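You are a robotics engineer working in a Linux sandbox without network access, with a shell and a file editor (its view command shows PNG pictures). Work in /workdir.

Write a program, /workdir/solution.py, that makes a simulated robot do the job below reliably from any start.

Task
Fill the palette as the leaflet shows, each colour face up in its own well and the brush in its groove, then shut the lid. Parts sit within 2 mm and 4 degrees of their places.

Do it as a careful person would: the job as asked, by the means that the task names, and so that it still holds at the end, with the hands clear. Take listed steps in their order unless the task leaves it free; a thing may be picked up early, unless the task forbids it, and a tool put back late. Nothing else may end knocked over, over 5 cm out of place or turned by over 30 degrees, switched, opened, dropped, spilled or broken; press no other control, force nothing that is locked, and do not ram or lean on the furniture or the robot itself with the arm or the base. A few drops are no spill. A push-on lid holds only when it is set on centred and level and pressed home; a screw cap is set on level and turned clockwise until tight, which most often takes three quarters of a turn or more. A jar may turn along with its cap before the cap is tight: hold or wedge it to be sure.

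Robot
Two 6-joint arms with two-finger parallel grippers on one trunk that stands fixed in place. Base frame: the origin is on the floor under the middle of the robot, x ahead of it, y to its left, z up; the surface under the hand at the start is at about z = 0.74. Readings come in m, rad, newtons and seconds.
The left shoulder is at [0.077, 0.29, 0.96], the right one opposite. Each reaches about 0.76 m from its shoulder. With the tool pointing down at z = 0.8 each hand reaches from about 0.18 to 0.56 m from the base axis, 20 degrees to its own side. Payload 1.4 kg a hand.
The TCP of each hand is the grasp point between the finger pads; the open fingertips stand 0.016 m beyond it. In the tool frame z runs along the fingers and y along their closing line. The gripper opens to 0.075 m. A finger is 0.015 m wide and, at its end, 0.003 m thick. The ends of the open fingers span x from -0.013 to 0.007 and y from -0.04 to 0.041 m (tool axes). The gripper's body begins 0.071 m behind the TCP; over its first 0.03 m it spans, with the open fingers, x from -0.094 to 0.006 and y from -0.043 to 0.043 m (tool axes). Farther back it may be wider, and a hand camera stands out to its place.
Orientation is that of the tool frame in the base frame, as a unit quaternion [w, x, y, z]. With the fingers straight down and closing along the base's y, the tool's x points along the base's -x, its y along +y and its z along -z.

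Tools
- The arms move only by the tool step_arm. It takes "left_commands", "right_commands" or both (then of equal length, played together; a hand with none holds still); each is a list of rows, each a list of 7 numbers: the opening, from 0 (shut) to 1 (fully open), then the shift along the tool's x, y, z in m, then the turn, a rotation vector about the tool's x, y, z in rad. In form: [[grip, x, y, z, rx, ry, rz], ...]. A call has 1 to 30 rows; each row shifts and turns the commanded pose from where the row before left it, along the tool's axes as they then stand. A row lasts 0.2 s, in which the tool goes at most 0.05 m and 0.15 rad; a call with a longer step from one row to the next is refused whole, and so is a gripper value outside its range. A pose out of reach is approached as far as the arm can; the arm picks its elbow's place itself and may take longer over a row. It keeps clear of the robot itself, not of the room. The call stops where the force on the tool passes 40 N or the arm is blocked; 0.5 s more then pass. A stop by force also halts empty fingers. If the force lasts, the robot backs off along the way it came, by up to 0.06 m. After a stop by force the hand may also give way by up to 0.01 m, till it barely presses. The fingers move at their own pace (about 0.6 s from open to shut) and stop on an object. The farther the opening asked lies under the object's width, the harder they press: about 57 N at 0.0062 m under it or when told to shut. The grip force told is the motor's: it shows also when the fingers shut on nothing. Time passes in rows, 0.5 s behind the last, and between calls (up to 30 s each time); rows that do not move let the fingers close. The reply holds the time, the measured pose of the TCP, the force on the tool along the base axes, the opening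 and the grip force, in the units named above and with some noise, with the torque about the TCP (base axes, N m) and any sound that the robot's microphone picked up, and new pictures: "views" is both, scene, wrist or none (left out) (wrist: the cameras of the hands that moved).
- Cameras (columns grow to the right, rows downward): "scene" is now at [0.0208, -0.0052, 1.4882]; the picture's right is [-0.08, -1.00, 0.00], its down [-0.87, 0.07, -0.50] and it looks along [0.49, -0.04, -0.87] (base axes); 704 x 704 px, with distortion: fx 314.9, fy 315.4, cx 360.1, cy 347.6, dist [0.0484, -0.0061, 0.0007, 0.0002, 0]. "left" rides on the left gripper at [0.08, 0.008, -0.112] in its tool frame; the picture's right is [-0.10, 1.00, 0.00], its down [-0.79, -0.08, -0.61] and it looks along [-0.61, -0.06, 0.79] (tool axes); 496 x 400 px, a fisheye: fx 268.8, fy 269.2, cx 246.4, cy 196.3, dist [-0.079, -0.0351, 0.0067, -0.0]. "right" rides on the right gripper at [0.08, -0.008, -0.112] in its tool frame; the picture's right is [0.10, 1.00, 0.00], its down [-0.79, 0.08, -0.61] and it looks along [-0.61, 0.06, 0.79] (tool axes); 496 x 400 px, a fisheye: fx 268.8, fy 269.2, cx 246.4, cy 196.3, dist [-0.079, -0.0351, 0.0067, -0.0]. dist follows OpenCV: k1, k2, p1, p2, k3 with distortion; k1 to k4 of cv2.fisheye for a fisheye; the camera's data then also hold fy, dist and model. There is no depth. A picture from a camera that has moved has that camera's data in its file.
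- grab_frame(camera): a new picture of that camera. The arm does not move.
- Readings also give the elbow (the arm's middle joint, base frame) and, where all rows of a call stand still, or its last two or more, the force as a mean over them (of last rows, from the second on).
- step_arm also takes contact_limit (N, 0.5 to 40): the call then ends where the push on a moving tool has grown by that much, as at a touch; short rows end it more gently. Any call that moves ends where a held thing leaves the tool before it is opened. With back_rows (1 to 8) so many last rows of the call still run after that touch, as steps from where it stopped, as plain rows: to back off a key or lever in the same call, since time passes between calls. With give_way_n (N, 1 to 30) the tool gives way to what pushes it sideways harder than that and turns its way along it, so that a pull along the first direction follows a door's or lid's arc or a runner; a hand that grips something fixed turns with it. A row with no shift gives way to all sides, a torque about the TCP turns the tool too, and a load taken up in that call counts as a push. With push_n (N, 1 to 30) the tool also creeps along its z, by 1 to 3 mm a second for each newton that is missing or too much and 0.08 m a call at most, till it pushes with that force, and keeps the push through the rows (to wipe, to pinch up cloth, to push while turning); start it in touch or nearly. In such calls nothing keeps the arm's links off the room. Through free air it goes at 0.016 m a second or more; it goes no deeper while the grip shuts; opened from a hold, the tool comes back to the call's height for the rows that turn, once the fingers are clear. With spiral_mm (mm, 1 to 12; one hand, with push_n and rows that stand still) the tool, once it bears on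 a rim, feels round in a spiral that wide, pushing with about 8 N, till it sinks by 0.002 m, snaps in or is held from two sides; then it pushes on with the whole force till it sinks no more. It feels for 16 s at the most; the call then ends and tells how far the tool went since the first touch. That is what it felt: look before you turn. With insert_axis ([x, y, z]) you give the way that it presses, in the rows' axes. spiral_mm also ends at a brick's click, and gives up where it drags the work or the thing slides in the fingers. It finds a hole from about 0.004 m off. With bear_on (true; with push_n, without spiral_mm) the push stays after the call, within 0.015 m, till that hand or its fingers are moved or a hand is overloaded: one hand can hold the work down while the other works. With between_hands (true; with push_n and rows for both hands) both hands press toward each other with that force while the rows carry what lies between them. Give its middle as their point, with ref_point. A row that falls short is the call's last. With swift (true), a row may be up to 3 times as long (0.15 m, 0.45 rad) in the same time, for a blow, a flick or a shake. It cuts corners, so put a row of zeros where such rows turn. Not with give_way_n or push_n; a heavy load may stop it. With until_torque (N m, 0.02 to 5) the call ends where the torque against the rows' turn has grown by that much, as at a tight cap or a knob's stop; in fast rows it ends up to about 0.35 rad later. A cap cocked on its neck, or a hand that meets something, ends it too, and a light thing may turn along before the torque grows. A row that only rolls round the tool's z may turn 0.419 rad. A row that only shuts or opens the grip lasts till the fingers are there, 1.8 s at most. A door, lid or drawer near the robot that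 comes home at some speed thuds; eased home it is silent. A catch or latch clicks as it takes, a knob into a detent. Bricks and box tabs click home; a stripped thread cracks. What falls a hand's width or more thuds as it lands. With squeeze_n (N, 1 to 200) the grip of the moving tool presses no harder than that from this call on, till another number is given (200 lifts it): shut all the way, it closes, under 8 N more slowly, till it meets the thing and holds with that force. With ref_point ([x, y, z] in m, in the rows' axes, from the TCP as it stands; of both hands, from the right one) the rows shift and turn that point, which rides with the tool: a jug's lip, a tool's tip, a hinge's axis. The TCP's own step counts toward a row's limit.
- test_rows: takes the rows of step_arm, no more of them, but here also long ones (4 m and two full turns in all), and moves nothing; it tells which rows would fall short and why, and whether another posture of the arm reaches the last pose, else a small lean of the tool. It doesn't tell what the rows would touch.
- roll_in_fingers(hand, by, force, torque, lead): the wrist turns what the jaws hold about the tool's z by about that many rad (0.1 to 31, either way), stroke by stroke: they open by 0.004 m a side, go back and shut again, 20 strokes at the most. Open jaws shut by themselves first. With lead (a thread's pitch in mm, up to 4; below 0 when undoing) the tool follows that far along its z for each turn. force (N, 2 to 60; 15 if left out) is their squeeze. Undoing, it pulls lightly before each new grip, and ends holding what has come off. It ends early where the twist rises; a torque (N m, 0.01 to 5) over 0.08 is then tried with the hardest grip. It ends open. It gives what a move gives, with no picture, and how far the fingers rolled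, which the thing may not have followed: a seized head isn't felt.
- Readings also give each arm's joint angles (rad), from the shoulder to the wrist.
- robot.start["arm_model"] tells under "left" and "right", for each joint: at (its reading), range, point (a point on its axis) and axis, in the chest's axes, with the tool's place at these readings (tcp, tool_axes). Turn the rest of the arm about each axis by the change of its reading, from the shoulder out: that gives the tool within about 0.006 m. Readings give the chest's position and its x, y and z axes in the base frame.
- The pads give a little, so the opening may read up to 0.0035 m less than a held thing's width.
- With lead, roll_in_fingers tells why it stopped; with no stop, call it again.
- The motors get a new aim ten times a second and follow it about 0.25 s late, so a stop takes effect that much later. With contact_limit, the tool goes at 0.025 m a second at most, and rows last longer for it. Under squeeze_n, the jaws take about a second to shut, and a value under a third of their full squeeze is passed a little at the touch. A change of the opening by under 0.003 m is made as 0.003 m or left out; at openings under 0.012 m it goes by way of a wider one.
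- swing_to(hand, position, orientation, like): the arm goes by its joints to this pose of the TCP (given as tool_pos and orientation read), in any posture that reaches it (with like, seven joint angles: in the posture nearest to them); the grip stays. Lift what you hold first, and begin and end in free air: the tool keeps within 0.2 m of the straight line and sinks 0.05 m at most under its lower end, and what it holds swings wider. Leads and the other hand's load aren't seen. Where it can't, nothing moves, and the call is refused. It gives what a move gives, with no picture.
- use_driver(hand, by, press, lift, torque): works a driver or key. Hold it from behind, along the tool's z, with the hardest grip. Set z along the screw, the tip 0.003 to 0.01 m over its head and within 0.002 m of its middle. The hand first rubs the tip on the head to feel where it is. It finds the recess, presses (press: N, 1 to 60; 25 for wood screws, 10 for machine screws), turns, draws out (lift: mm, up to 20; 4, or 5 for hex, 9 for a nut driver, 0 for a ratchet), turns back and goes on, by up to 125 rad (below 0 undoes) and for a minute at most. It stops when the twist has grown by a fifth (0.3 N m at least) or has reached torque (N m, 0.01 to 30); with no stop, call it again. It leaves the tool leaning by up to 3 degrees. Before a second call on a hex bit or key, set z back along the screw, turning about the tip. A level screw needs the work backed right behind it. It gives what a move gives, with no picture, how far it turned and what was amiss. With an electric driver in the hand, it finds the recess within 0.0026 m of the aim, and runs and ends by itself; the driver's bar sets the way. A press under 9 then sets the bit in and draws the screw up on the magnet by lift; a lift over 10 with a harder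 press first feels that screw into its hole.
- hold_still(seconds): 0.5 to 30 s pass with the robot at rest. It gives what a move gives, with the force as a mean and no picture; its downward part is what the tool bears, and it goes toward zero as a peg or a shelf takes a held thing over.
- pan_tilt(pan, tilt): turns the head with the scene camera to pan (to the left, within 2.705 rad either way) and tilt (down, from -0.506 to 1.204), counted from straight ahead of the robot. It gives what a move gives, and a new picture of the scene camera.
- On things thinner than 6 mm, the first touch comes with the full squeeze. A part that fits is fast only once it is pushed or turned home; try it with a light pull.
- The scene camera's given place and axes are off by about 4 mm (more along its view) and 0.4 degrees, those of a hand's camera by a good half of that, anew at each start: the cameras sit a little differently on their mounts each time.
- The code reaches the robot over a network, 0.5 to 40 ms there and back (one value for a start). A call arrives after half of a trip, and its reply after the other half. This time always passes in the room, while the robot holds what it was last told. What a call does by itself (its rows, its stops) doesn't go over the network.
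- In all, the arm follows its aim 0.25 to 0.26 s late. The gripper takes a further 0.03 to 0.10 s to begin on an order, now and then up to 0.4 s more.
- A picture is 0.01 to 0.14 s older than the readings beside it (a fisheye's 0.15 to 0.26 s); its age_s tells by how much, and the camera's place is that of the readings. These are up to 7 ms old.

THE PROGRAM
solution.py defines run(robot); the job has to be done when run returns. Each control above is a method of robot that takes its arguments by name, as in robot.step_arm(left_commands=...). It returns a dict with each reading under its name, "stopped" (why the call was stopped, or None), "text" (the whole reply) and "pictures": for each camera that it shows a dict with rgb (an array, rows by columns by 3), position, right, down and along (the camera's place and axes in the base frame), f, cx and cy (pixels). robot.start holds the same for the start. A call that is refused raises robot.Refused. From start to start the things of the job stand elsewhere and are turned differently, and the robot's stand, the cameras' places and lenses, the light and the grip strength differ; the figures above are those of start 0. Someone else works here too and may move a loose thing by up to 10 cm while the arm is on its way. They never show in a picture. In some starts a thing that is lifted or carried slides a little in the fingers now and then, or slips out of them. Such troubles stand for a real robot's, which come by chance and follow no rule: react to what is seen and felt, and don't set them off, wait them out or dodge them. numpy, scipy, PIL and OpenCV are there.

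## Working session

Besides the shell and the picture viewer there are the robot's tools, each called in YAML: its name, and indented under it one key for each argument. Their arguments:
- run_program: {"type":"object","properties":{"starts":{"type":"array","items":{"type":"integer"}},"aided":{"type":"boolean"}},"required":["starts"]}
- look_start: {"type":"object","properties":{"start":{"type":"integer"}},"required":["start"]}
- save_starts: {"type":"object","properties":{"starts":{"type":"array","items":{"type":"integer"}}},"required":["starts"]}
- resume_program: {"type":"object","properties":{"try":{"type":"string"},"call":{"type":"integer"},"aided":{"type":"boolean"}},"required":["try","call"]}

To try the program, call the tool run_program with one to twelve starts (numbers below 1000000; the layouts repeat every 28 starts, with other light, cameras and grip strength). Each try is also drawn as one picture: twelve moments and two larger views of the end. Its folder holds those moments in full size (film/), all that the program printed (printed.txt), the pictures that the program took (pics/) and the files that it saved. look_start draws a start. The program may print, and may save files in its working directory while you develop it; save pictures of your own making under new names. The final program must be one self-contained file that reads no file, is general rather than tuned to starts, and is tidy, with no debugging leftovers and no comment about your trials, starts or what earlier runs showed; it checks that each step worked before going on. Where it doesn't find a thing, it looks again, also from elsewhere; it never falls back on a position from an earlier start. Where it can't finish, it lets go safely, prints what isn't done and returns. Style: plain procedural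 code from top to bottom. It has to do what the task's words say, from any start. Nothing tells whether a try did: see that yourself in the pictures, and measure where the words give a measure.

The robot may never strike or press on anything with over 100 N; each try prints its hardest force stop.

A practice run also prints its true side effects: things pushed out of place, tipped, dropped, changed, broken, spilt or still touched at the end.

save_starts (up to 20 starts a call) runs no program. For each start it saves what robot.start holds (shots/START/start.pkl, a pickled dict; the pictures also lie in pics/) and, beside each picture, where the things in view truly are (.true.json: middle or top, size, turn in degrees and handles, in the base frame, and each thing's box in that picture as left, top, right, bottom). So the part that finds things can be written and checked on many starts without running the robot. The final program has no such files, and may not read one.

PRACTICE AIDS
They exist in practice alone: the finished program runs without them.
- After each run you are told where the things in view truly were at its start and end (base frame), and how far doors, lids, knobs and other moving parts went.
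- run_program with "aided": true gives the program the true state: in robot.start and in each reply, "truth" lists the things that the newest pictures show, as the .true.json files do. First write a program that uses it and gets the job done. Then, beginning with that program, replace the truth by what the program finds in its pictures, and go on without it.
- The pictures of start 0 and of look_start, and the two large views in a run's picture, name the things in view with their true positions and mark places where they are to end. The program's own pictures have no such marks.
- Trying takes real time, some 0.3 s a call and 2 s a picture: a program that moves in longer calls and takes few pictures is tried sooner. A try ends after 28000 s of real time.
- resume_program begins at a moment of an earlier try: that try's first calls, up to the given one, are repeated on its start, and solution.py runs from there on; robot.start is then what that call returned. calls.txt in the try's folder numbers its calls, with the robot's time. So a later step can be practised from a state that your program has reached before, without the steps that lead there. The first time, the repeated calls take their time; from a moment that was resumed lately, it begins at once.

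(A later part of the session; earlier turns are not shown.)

```bash
cd /workdir && for s in 11 13; do echo "--- $s"; grep -E "==|infeas|NO |BAD|SLIP|STOP|no plan|  ! |seated|push |PULL|pinched|case at|NOT" runs/023_start$s/dev.txt | cut -c1-190; cat runs/023_start$s/printed.txt | head; done
```

```text
--- 11
#1 case at [0.555 0.066] -42.0
#7 PULL left 1.3436602233518264 [-47.89 -53.50 13.82 | 0.0 170.0 0.0]
#10 pinched 0.0116
#12 == purple left turn 0.0 lean 25  [6.5 0.  4.7]
#25 seated? purple 1.00 [1.57 1.04 -1.16 | -0.2 0.3 -0.0] pinned [0.43 0.74] TRUTH [-0. -1. -1.] tilt 0
#26 == red left turn 0.0 lean 5  [4.2 0.  3. ]
#37 seated? red 1.00 [0.45 -2.12 -5.42 | -0.2 -0.6 -0.0] pinned [ 0.51 -0.  ] TRUTH [ 1. -1. -1.] tilt 0
#38 == orange right turn 0.0 lean 0 stop [12.   0.   2.9]
#45 == orange left turn 0.0 lean 5  [4.4 0.  2.9]
#51 entry infeasible
#53 == orange left turn 0.0 lean 5  [4.4 0.  2.9]
#56 == orange left turn 0.0 lean 35  [7.8 2.8 2.9]
#58 NO TOUCH
#59 == orange left turn 0.0 lean 5  [8.1 2.8 2.9]
#70 seated? orange 1.00 [-0.76 -2.32 -5.78 | -1.8 0.4 0.0] pinned [-0.55  0.03] TRUTH [-0. -1. -1.] tilt 0
#71 == pink left turn 0.0 lean 5  [3.3 0.  3. ]
#82 seated? pink 1.00 [0.77 -0.66 -1.98 | -1.4 -1.3 -0.0] pinned [ 0.31 -0.07] TRUTH [ 0. -2. -1.] tilt 0
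#83 case at [0.507 0.066] -42.0
#83 == brown left turn 0.0 lean 5  [3.7 0.6 0.6]
#96 seated? brown 1.00 [-1.43 -4.09 -11.15 | -1.2 0.5 0.0] pinned [-0.18 -0.17] TRUTH [-0. -1. -1.] tilt 0
#97 == blue right turn 0.0 lean 0 stop [3.1 0.  0.2]
#104 == blue left turn 0.0 lean 10  [0.4 0.  0.2]
#115 seated? blue 1.00 [0.80 0.29 -1.01 | -2.0 -0.1 0.0] pinned [0.19 0.6 ] TRUTH [ 1. -1. -1.] tilt 0
#116 == teal left turn 0.0 lean 0  [0. 0. 0.]
#128 seated? teal 1.00 [1.12 -0.90 -3.22 | 0.7 -1.5 0.0] pinned [-0.04  0.07] TRUTH [ 0. -1. -1.] tilt 0
#129 == green left turn 0.0 lean 0  [0. 0. 0.]
#140 seated? green 1.00 [0.64 -1.17 -2.71 | 0.0 -2.2 -0.0] pinned [-0.18 -0.15] TRUTH [ 0. -3. -1.] tilt 0
#141 == yellow right turn 1.6 lean 30  [4.8 0.  1.7]
#152 push yellow [0. 1. 0.] 4.0 cost 2.5 [ 0.54 -0.01  0.76  0.83  0.48  0.03] askew 0
#157 seated? yellow 1.00 [-0.62 -1.62 3.34 | -11.1 -0.3 -0.3] pinned [-0.98  2.2 ] TRUTH [ 0. -3.  1.] tilt 11
#157 push yellow [0. 1. 0.] 4.0 cost 2.5 [ 0.54 -0.    0.76  0.83  0.48  0.03] askew 0
#162 seated? yellow 1.00 [-0.56 -0.55 3.28 | -10.8 -0.0 0.2] pinned [-0.86  3.24] TRUTH [ 0. -2.  1.] tilt 10
#162 push yellow [0. 1. 0.] 4.0 cost 2.5 [ 0.54 -0.    0.76  0.83  0.48  0.03] askew 0
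#167 seated? yellow 1.00 [-0.75 -0.51 3.19 | -10.7 -0.5 -0.6] pinned [-1.13  3.11] TRUTH [ 0. -2.  1.] tilt 10
#167 push yellow [0. 1. 0.] 4.0 cost 2.5 [ 0.54 -0.    0.76  0.83  0.48  0.03] askew 0
#172 seated? yellow 1.00 [-0.75 -0.63 0.80 | -0.4 0.2 0.6] pinned [-0.84  0.26] TRUTH [-0. -1. -1.] tilt 0
#173 == cream right turn 1.6 lean 35  [9.7 0.2 6.6]
#185 push cream [0. 1. 0.] 4.0 cost 3.9 [0.57 0.03 0.76 0.56 0.57 0.04] askew -15
#190 seated? cream 0.85 [0.43 1.04 0.00 | -0.5 -0.2 -1.0] pinned [0.43 1.04] TRUTH [ 0. -0. -1.] tilt 0
#191 == brush right turn 0.0 lean 0 stop [5.3 2.5 0.3]
#198 == brush left turn 0.0 lean 10  [0.6 0.1 0.3]
#204 == brush left turn 0.0 lean 10  [2.  1.  0.3]
#215 push brush [1. 0. 0.] 4.0 cost 0.0 [ 0.42  0.08  0.76 -2.32 -0.02 -0.01] askew -90
#220 seated? brush 0.90 [2.15 -0.29 -0.00 | 0.0 0.0 -0.5] eye [ -43. -141.  127.] 0.99 TRUTH [1. 1. 0.] tilt 15
#223    ! 1167.5 left None ['heard: click']
--- 13
#1 case at [ 0.593 -0.057] 176.0
#8 PULL right 5.157988528024856 [32.77 16.00 13.53 | 173.9 0.0 -46.6]
#11 pinched 0.0062
#13 == purple right turn 0.0 lean 30  [7.8 0.1 5.4]
#24 seated? purple 1.00 [-2.76 1.76 -2.00 | 0.0 0.4 0.0] pinned [-0.7   0.89] TRUTH [ 0. -0. -1.] tilt 0
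#25 == red left turn 0.0 lean 0 stop [23.1  0.   5.2]
#32 == red right turn 0.0 lean 25  [6.3 0.  5.2]
#43 seated? red 1.00 [-2.15 1.12 -1.70 | 0.4 0.3 -0.0] pinned [-0.45  0.75] TRUTH [-0. -1. -1.] tilt 0
#44 == orange right turn 0.0 lean 30  [7.6 0.  6.1]
#55 seated? orange 1.00 [-1.34 0.96 -1.02 | -0.1 0.3 -0.0] pinned [-0.22  0.74] TRUTH [-0. -1. -1.] tilt 0
#56 == pink left turn 0.0 lean 0 stop [inf 0.  8.1]
#63 == pink right turn 0.0 lean 40  [12.3  0.   8.1]
#74 seated? pink 1.00 [-1.88 0.73 -0.69 | -0.2 0.5 -0.0] pinned [-0.9   0.51] TRUTH [-0. -2. -1.] tilt 0
#75 == brown left turn 0.0 lean 15 stop [6.  0.4 0.5]
#83 == brown right turn 0.0 lean 20  [1.1 0.  0.5]
#94 seated? brown 1.00 [-2.13 0.29 -2.33 | 0.1 -0.1 0.0] pinned [-0.05  0.54] TRUTH [ 0. -0. -1.] tilt 0
#95 == blue right turn 0.0 lean 25  [1.9 0.1 0.8]
#106 seated? blue 1.00 [-1.80 -0.04 -0.96 | 0.1 0.3 0.0] pinned [-0.86  0.26] TRUTH [-1. -1. -1.] tilt 0
#107 == teal left turn 0.0 lean 5 stop [inf 0.1 2. ]
#114 == teal right turn 0.0 lean 30  [4.9 0.  2. ]
#125 seated? teal 1.00 [-2.33 -1.36 0.86 | -6.8 -9.5 0.0] pinned [-3.47 -1.65] TRUTH [ 1. -2.  2.] tilt 11
#125 push teal [-0.8  0.6  0. ] 4.0 cost 3.4 [ 0.58 -0.05  0.75  0.07  0.49  0.01] askew 45
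#130 seated? teal 1.00 [-3.08 -1.35 -2.27 | -0.1 0.1 0.0] pinned [-0.17 -0.66] TRUTH [ 0. -2. -1.] tilt 0
#131 == green right turn 0.0 lean 40  [10.   0.   4.1]
#143 seated? green 1.00 [-3.30 -1.66 -1.49 | -0.6 0.0 0.0] pinned [-0.78 -1.  ] TRUTH [ 0. -3. -1.] tilt 0
#144 == yellow right turn 0.0 lean 15  [1.5 0.8 0.1]
#156 push yellow [-1.  0.  0.] 4.0 cost 1.0 [ 0.43 -0.05  0.75 -0.1  -0.04  0.01] askew 0
#161 seated? yellow 1.00 [-1.71 0.25 -1.27 | 0.4 0.3 -0.2] pinned [-0.68  0.36] TRUTH [-0. -1. -1.] tilt 0
#162 == cream right turn 1.6 lean 0  [5.4 0.7 3.8]
#173 push cream [ 0.  1. -0.] 4.0 cost 0.3 [ 0.46 -0.08  0.75 -0.1   0.05 -0.  ] askew 90
#178 seated? cream 0.98 [-0.24 0.38 0.44 | -0.2 -0.3 0.1] pinned [-0.23  0.21] TRUTH [-1. -1. -1.] tilt 0
#179 == brush right turn 0.0 lean 0 stop [9.1 3.6 1.3]
#185 == brush right turn 0.0 lean 30  [3.4 0.3 1.3]
#197 push brush [-1.  0.  0.] 4.0 cost 1.3 [ 0.47 -0.02  0.75 -0.1   0.23  0.01] askew 0
#202 seated? brush 1.00 [0.98 -0.63 -0.00 | -0.0 -0.0 0.9] eye [  -6. -198.  175.] 0.99 TRUTH [ 1. -1.  0.] tilt 15
#203 case at [ 0.542 -0.061] 176.0
#205    ! 1114.7 right None ['heard: click']
```

View /workdir/runs/023_start11/film.png

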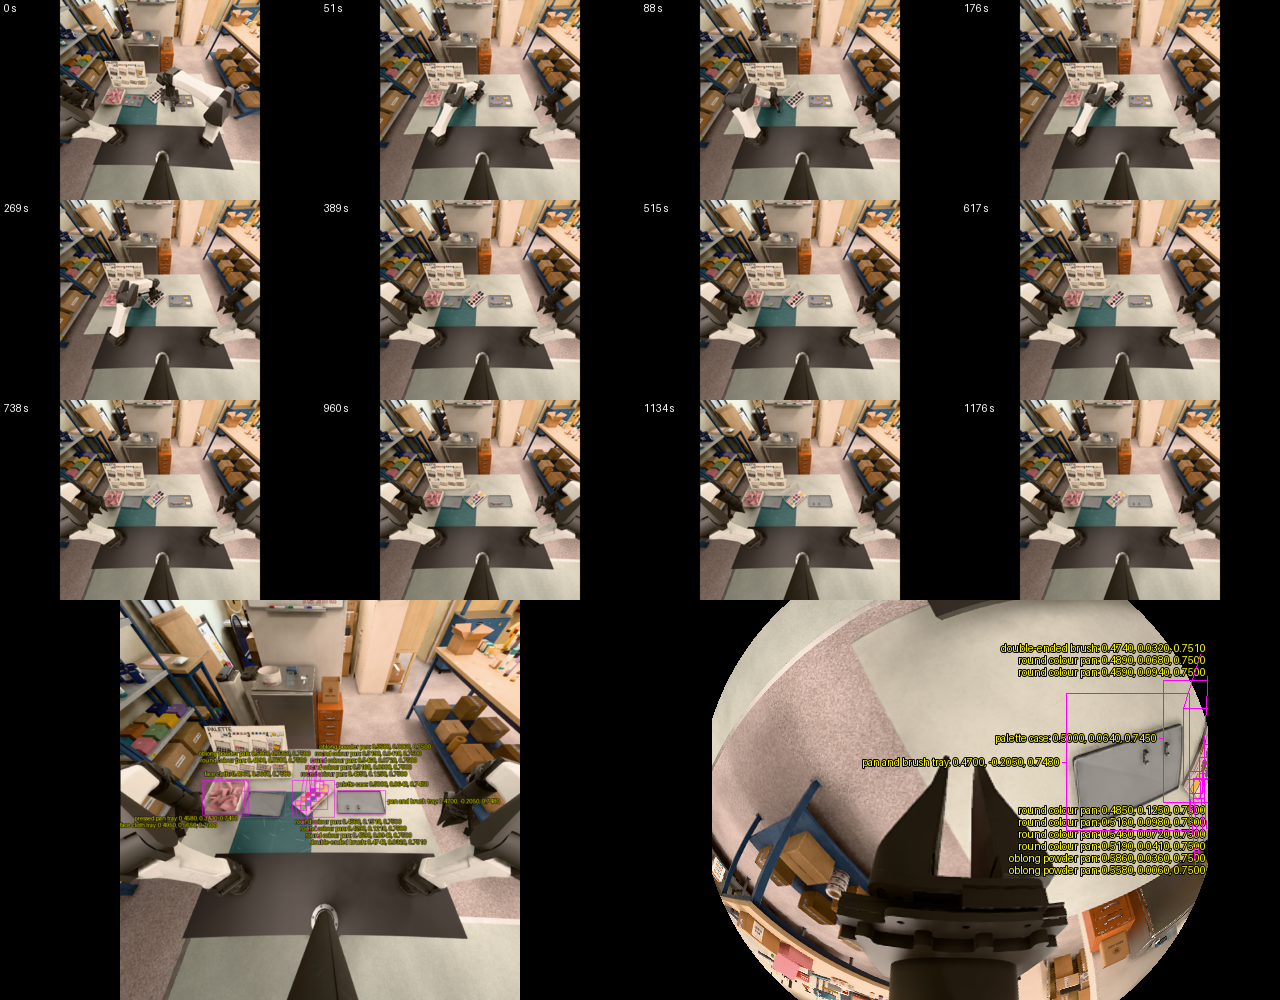

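```bash
cd /workdir && grep -E "pushed|swept|laid|released" runs/023_start11/dev.txt | tail -17 | cut -c1-420; sed -n '/#45 ==/,/#59 ==/p' runs/023_start11/dev.txt | cut -c1-200;  for s in 16 22; do echo "--- $s"; grep -E "==|infeas|NO |BAD|SLIP|STOP|no plan|  ! |push |PULL|pinched|case at|NOT" runs/023_start$s/dev.txt | cut -c1-190; cat runs/023_start$s/printed.txt | head; done
```

```text
#137 laid [0.6 0.8 0. ] [0. 0. 0.] [-2.23 -3.11 0.06 | 0.3 0.0 -0.0] tip 3.5 range 1.1 share 0.87 room 42 [4, 3, 6]
#138 released TRUTH [-1. -5.  2.] tilt 13
#139 swept (-9.8 -0.2 -1.6|-0 1 1) (-9.2 0.5 -1.0|1 1 1) (-5.9 -0.7 0.3|-0 2 1) (-3.8 -1.4 0.6|-0 3 0) (-2.1 -0.9 0.1|0 3 0) (-0.5 0.1 -0.2|1 3 1) (1.0 0.1 0.2|1 3 0) TRUTH [ 0. -3. -1.] tilt 0
#149 laid [-1.  0.  0.] [0. 1. 0.] [3.68 -4.01 1.62 | 0.0 0.1 -0.1] tip 4.9 range -0.6 share 0.98 room 64 [3, 4, 2]
#150 released TRUTH [ 4. -5.  4.] tilt 0
#151 swept (-8.1 0.5 -1.0|-1 -1 2) (-7.3 -0.1 0.2|0 -0 2) (-5.3 0.1 -0.1|0 -1 2) (-4.5 -0.3 0.3|1 -0 1) (-2.2 0.4 -0.4|1 -1 2) (-0.8 -0.1 0.4|2 -0 1) (0.9 -0.2 0.4|2 -0 1) TRUTH [ 0. -5.  1.] tilt 11
#156 pushed (-10.4 -0.5 0.6|1 0 1) (-8.7 1.1 -1.2|1 -1 2) (-5.0 -0.8 1.4|-0 -0 0) (-3.9 -0.6 0.1|0 0 1) (-2.1 -0.5 0.4|1 1 0) (0.7 -0.7 0.7|-0 1 -0) TRUTH [ 0. -3.  1.] tilt 11
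#161 pushed (-11.4 0.8 0.1|2 -0 1) (-9.9 0.2 -0.1|2 -0 1) (-7.5 -0.7 -0.5|2 0 2) (-5.0 -1.6 -0.6|1 2 2) (-1.5 -0.1 0.8|-0 1 1) (-0.8 -0.3 0.4|1 2 1) (2.2 -0.0 0.8|0 2 0) TRUTH [ 0. -2.  1.] tilt 10
#166 pushed (-11.2 -0.4 -1.6|1 1 1) (-10.1 0.2 -1.4|1 1 2) (-7.6 -0.6 0.5|1 1 1) (-5.6 -0.9 0.3|1 2 0) (-3.6 -0.3 -0.0|1 2 1) (-2.5 -0.3 0.1|2 2 0) (-0.2 -0.3 0.2|2 2 0) (1.9 -0.7 0.6|2 3 -0) TRUTH [ 0. -2.  1.] tilt 10
#171 pushed (-10.4 -0.5 -0.6|2 0 1) (-6.5 -0.8 -0.8|0 1 2) (-4.7 -0.1 -0.2|0 1 2) (-3.8 -2.1 -0.4|1 3 2) (-1.1 -0.2 1.1|1 2 1) (0.5 -0.5 -0.0|1 3 1) TRUTH [-0. -1. -1.] tilt 0
#182 laid [-1.  0.  0.] [0. 1. 0.] [3.71 -3.26 1.55 | 0.8 -0.2 0.5] tip 2.7 range 2.6 share 0.97 room 27 [3, 3, 5]
#183 released TRUTH [ 3. -3.  4.] tilt 0
#184 swept (-9.2 -0.4 -1.2|0 4 1) (-7.3 1.9 -3.1|1 2 4) (-5.7 1.9 -2.9|-0 1 6) (-5.5 2.3 -2.2|-0 -1 6) (-3.8 0.5 0.8|-1 -1 4) (-2.1 -1.4 2.3|-1 1 2) (-1.4 -0.1 0.3|-1 1 2) (-0.1 0.0 -1.3|-0 1 4) (0.8 -0.1 -1.2|1 1 5) TRUTH [ 0. -0. -1.] tilt 0
#189 pushed (-9.9 -0.6 -0.0|1 0 1) (-6.9 -0.9 0.6|0 1 1) (-4.5 -0.8 -0.5|-0 1 2) (-2.7 -0.9 0.5|-0 2 1) (-0.2 0.1 0.1|-1 2 1) (1.5 -0.7 0.2|-0 2 1) TRUTH [ 0. -0. -1.] tilt 0
#213 laid [0. 0. 0.] [1. 0. 0.] [-4.48 0.29 3.46 | -0.3 0.3 0.0] tip 1.1 range -4.5 share 0.97 room 81 [3, 7, 6]
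#214 released TRUTH [-0. -1.  0.] tilt 16
#219 pushed (-11.3 0.1 -1.0|-1 0 -1) (-9.9 -0.0 -1.4|-1 0 0) (-7.4 0.7 0.6|-1 -0 -1) (-5.6 -0.3 0.2|-1 0 -1) (-2.6 -0.3 -1.3|-2 0 1) (-1.6 -1.2 -0.1|-1 1 0) (-1.1 -1.0 -0.9|0 2 1) (-0.8 0.4 -0.9|2 1 2) (-0.7 0.3 -0.8|4 1 2) (-0.8 0.1 0.2|6 1 2) (-0.7 0.3 -0.3|7 1 2) (-0.6 0.3 -0.2|9 1 2) TRUTH [1. 1. 0.] tilt 15
#45 == orange left turn 0.0 lean 5  [4.4 0.  2.9]
#46 spot orange 0.98
#46 skew [-3.64 -1.61 -2.65 | 0.3 0.2 -0.0] aim [0.36 0.02 0.79 0.   0.09 0.  ]
#48 touch [-0.38 -0.40 0.46 | 0.0 0.3 0.0] F 3.9 cmd [-1.   0.8 -8.2]
#49 round [ 0.3 -0.8  0.8] [5, 8]
#50 shut 0.0304 [2.00 -0.14 1.68 | -0.4 -0.8 -0.0] range 1.4
#51 case skew [-9.83 -13.12 -1.37 | 0.4 1.4 -1.6] 0.93 aim [ 0.46  0.13  0.79 -1.28  0.05  0.  ] cost 4.5
#51 entry infeasible
#51 spot cost 0.5 0.0 0.0 left
#51 set down at [ 0.28  0.02  0.74  0.7   0.07 -0.01]
#53 head orange 1.05 [0.292 0.021]
#53 == orange left turn 0.0 lean 5  [4.4 0.  2.9]
#54 spot orange 0.98
#54 skew [-4.04 -0.47 -2.59 | 0.1 -0.1 0.0] aim [ 0.29  0.02  0.79 -0.    0.09  0.  ]
#55 FIT orange 1 [0.   0.38 0.  ]
#56 head orange 0.95 [0.22  0.022]
#56 == orange left turn 0.0 lean 35  [7.8 2.8 2.9]
#57 spot orange 0.92
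#57 skew [2.80 -0.09 -2.91 | 0.4 0.4 0.0] aim [ 0.22  0.02  0.79 -2.44  0.61  0.  ]
#58 NO TOUCH
#59 head orange 1.05 [0.22  0.022]
#59 == orange left turn 0.0 lean 5  [8.1 2.8 2.9]
--- 16
#1 case at [0.425 0.058] 9.0
#8 == purple left turn 0.0 lean 5  [3.9 0.1 3.8]
#20 == red left turn 0.0 lean 5  [3.9 0.  3.2]
#32 == orange right turn 0.0 lean 30  [4.7 0.  3.2]
#44 == pink left turn 0.0 lean 5  [3.2 0.  3.1]
#58 == brown left turn 0.0 lean 5  [1.  0.9 0.1]
#71 == blue right turn 0.0 lean 15  [0.7 0.  0. ]
#84 == teal left turn 0.0 lean 0  [0. 0. 0.]
#98 == green left turn 0.0 lean 0  [0. 0. 0.]
#110 == yellow right turn 1.6 lean 0 stop [5.1 0.  0.5]
#117 == yellow left turn 0.0 lean 15  [1.8 0.2 0.5]
#130 push yellow [1. 0. 0.] 4.0 cost 1.1 [0.48 0.05 0.76 0.13 0.16 0.01] askew 0
#136 == cream right turn 1.6 lean 0 stop [inf 0.1 4.6]
#143 == cream left turn 1.6 lean 10  [5.8 0.7 4.6]
#152 == cream left turn 0.0 lean 5  [5.3 0.6 4.6]
#163 push cream [-1. -0. -0.] 4.0 cost 4.4 [ 0.54  0.11  0.76 -2.23 -0.06  0.04] askew 45
#169 == brush right turn 0.0 lean 10  [3.2 2.7 0.1]
#180 push brush [1. 0. 0.] 4.0 cost 0.0 [ 0.36  0.01  0.75  1.75  0.04 -0.03] askew 90
#185 push brush [-1. -0. -0.] 4.0 cost 2.2 [0.51 0.04 0.76 0.15 0.46 0.06] askew -180
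#193    ! 1020.3 left None ['heard: click']
--- 22
#1 case at [ 0.506 -0.008] -15.0
#7 PULL right 1.2235028674719466 [-31.00 -4.84 13.93 | -116.4 116.4 20.5]
#10 pinched 0.0062
#12 == purple left turn 0.0 lean 0 stop [7.6 0.5 3.2]
#19 == purple right turn 0.0 lean 30  [4.7 0.  3.2]
#31 == red left turn 0.0 lean 0 stop [6.4 0.  2.8]
#38 == red right turn 0.0 lean 30  [4.4 0.  2.8]
#50 == orange right turn 0.0 lean 30  [4.4 0.  2.9]
#62 == pink left turn 0.0 lean 5  [3.6 0.  2.9]
#76 == brown left turn 0.0 lean 20  [1.5 0.2 0.5]
#89 == blue right turn 0.0 lean 5  [0.2 0.  0.1]
#101 == teal left turn 0.0 lean 5  [0.1 0.  0. ]
#113 == green left turn 0.0 lean 0  [0. 0. 0.]
#126 == yellow right turn 1.6 lean 30  [3.8 0.4 1.5]
#137 push yellow [0. 1. 0.] 4.0 cost 0.9 [ 0.54 -0.06  0.75 -0.25  0.42 -0.02] askew -90
#143 == cream right turn 1.6 lean 35  [8.  0.4 4.7]
#155 push cream [0. 1. 0.] 4.0 cost 1.9 [ 0.55 -0.02  0.75  0.01  0.51 -0.02] askew -75
#161 == brush right turn 0.0 lean 5  [3.3 3.2 0. ]
#172 push brush [1. 0. 0.] 4.0 cost 0.0 [ 0.38 -0.04  0.76  1.31 -0.02  0.01] askew 90
#180    ! 910.1 left None ['heard: click']
```

```bash
cd /workdir && sed -n '/#143 ==/,/#193/p' runs/023_start16/dev.txt | cut -c1-330
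```

```text
#143 == cream left turn 1.6 lean 10  [5.8 0.7 4.6]
#144 spot cream 0.82
#144 skew [3.11 19.36 1.66 | 2.9 1.7 0.4] aim [ 0.28 -0.13  0.79 -1.31  0.17  0.  ]
#146 touch [1.80 2.21 -4.15 | 0.4 1.3 1.1] F 1.7 cmd [-0.9 -0.1 -9.9]
#147 round [-0.2  0.3 -2.2] [4, 5]
#148 round [1.1 0.1 0.4] [5, 4]
#149 shut 0.0468 [0.06 0.29 -0.43 | 0.5 -0.3 0.3] range -5.0
#150 FIT cream 0 [0.52 0.39 0.35]
#150 spot cost 2.7 0.1 0.0 left
#150 set down at [ 0.29  0.28  0.74 -0.88  0.17  0.01]
#152 head cream 0.83 [0.274 0.271]
#152 == cream left turn 0.0 lean 5  [5.3 0.6 4.6]
#153 spot cream 0.97
#153 skew [12.66 -3.21 2.99 | -0.4 -2.3 -5.9] aim [0.27 0.27 0.79 0.79 0.09 0.  ]
#155 touch [2.04 0.85 -7.10 | 1.5 -1.0 1.2] F 9.3 cmd [-0.3  1.4 -7.6]
#156 round [-0.1 -0.3 -0.2] [4, 5]
#157 shut 0.029 [-0.93 -0.46 0.34 | -0.3 -0.4 0.1] range -5.7
#158 case skew [5.27 -7.28 -4.95 | 0.4 -4.3 -2.3] 0.96 aim [0.51 0.08 0.79 0.12 0.15 0.01] cost 5.1
#160 laid [0. 1. 0.] [-1. -0. -0.] [3.72 -3.50 0.31 | 0.2 0.2 -0.1] tip 3.1 range -3.9 share 0.94 room 13 [6, 3, 2]
#161 released TRUTH [ 2. -3.  4.] tilt 9
#162 swept (-8.2 0.3 -0.5|0 -1 2) (-5.7 -1.3 -0.5|-0 0 2) (-4.0 0.1 1.7|-0 0 -0) (-2.1 -0.5 -0.4|0 1 1) (0.4 0.4 0.4|-0 -0 0) TRUTH [ 1. -1. -1.] tilt 0
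#163 push cream [-1. -0. -0.] 4.0 cost 4.4 [ 0.54  0.11  0.76 -2.23 -0.06  0.04] askew 45
#164 spot case 0.65
#167 pushed (-10.5 -0.1 -1.1|2 -0 -3) (-10.2 0.1 -1.0|3 -1 -2) (-5.7 -3.3 -3.4|1 3 1) (-5.5 0.3 -0.9|1 1 1) (-4.6 1.9 1.3|2 -0 -1) (-1.9 0.1 0.9|2 0 -1) (0.1 -0.6 -0.4|2 1 -1) TRUTH [ 1. -1. -1.] tilt 0
#168 seated? cream 0.96 [-0.52 -0.41 0.85 | -1.4 0.6 -0.7] pinned [-0.11 -0.37] TRUTH [ 1. -1. -1.] tilt 0
#169 head brush 0.86 [ 0.408 -0.164]
#169 == brush right turn 0.0 lean 10  [3.2 2.7 0.1]
#170 spot brush 0.97
#170 skew [5.88 -12.21 3.15 | 0.0 -0.3 1.1] aim [ 0.41 -0.16  0.8   1.7   0.17  0.  ]
#172 round [ 1.3 -0.1  0.2] [4, 6]
#173 shut 0.0086 [-2.54 -0.09 2.18 | 0.2 1.2 -0.6] range -2.2
#174 case skew [2.43 9.86 4.20 | 2.2 -0.8 1.7] 0.94 aim [0.44 0.03 0.78 0.18 0.21 0.04] cost 0.2
#178 laid [0. 0. 0.] [1. 0. 0.] [-2.41 0.98 4.47 | 0.1 0.9 0.5] tip 0.3 range -4.5 share 0.95 room 79 [8, 4, 6]
#179 released TRUTH [3. 0. 2.] tilt 10
#180 push brush [1. 0. 0.] 4.0 cost 0.0 [ 0.36  0.01  0.75  1.75  0.04 -0.03] askew 90
#184 pushed (-10.7 0.0 -0.6|1 -1 1) (-9.8 -0.4 -1.2|2 -0 2) (-7.4 0.0 -0.1|2 -1 2) (-4.9 1.1 0.9|1 -2 1) (-3.2 -0.4 0.4|1 -1 1) (-1.2 0.1 -0.1|1 -1 1) (0.4 -0.5 -0.2|2 -1 1) TRUTH [3. 0. 2.] tilt 15
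#185 spot case 0.68
#185 seated? brush 0.96 [3.09 3.24 0.00 | -0.0 -0.0 3.5] eye [   7. -136.  128.] 0.78 TRUTH [3. 0. 2.] tilt 15
#185 push brush [-1. -0. -0.] 4.0 cost 2.2 [0.51 0.04 0.76 0.15 0.46 0.06] askew -180
#189 pushed (-10.0 0.7 0.9|0 -1 -1) (-8.4 -0.1 -1.7|1 -0 1) (-7.5 0.1 -2.2|2 -0 2) (-6.4 0.4 -1.6|1 -1 3) (-3.3 0.3 -1.0|0 -1 4) (-1.1 0.2 -1.1|-0 -1 5) (-0.7 -0.0 0.5|1 -1 4) (-0.6 -0.6 0.8|3 -0 3) (0.1 -0.9 0.3|5 0 3) TRUTH [-1. -0.  0.] tilt 15
#190 spot case 0.66
#190 seated? brush 0.92 [-1.58 0.67 -0.00 | 0.0 -0.0 -0.3] eye [  11. -146.  123.] 0.89 TRUTH [-1. -0.  0.] tilt 15
#192 lid left 0 [ 0.4   0.2   0.85 -0.34  0.35  0.  ]
#193    ! 1020.3 left None ['heard: click']
```

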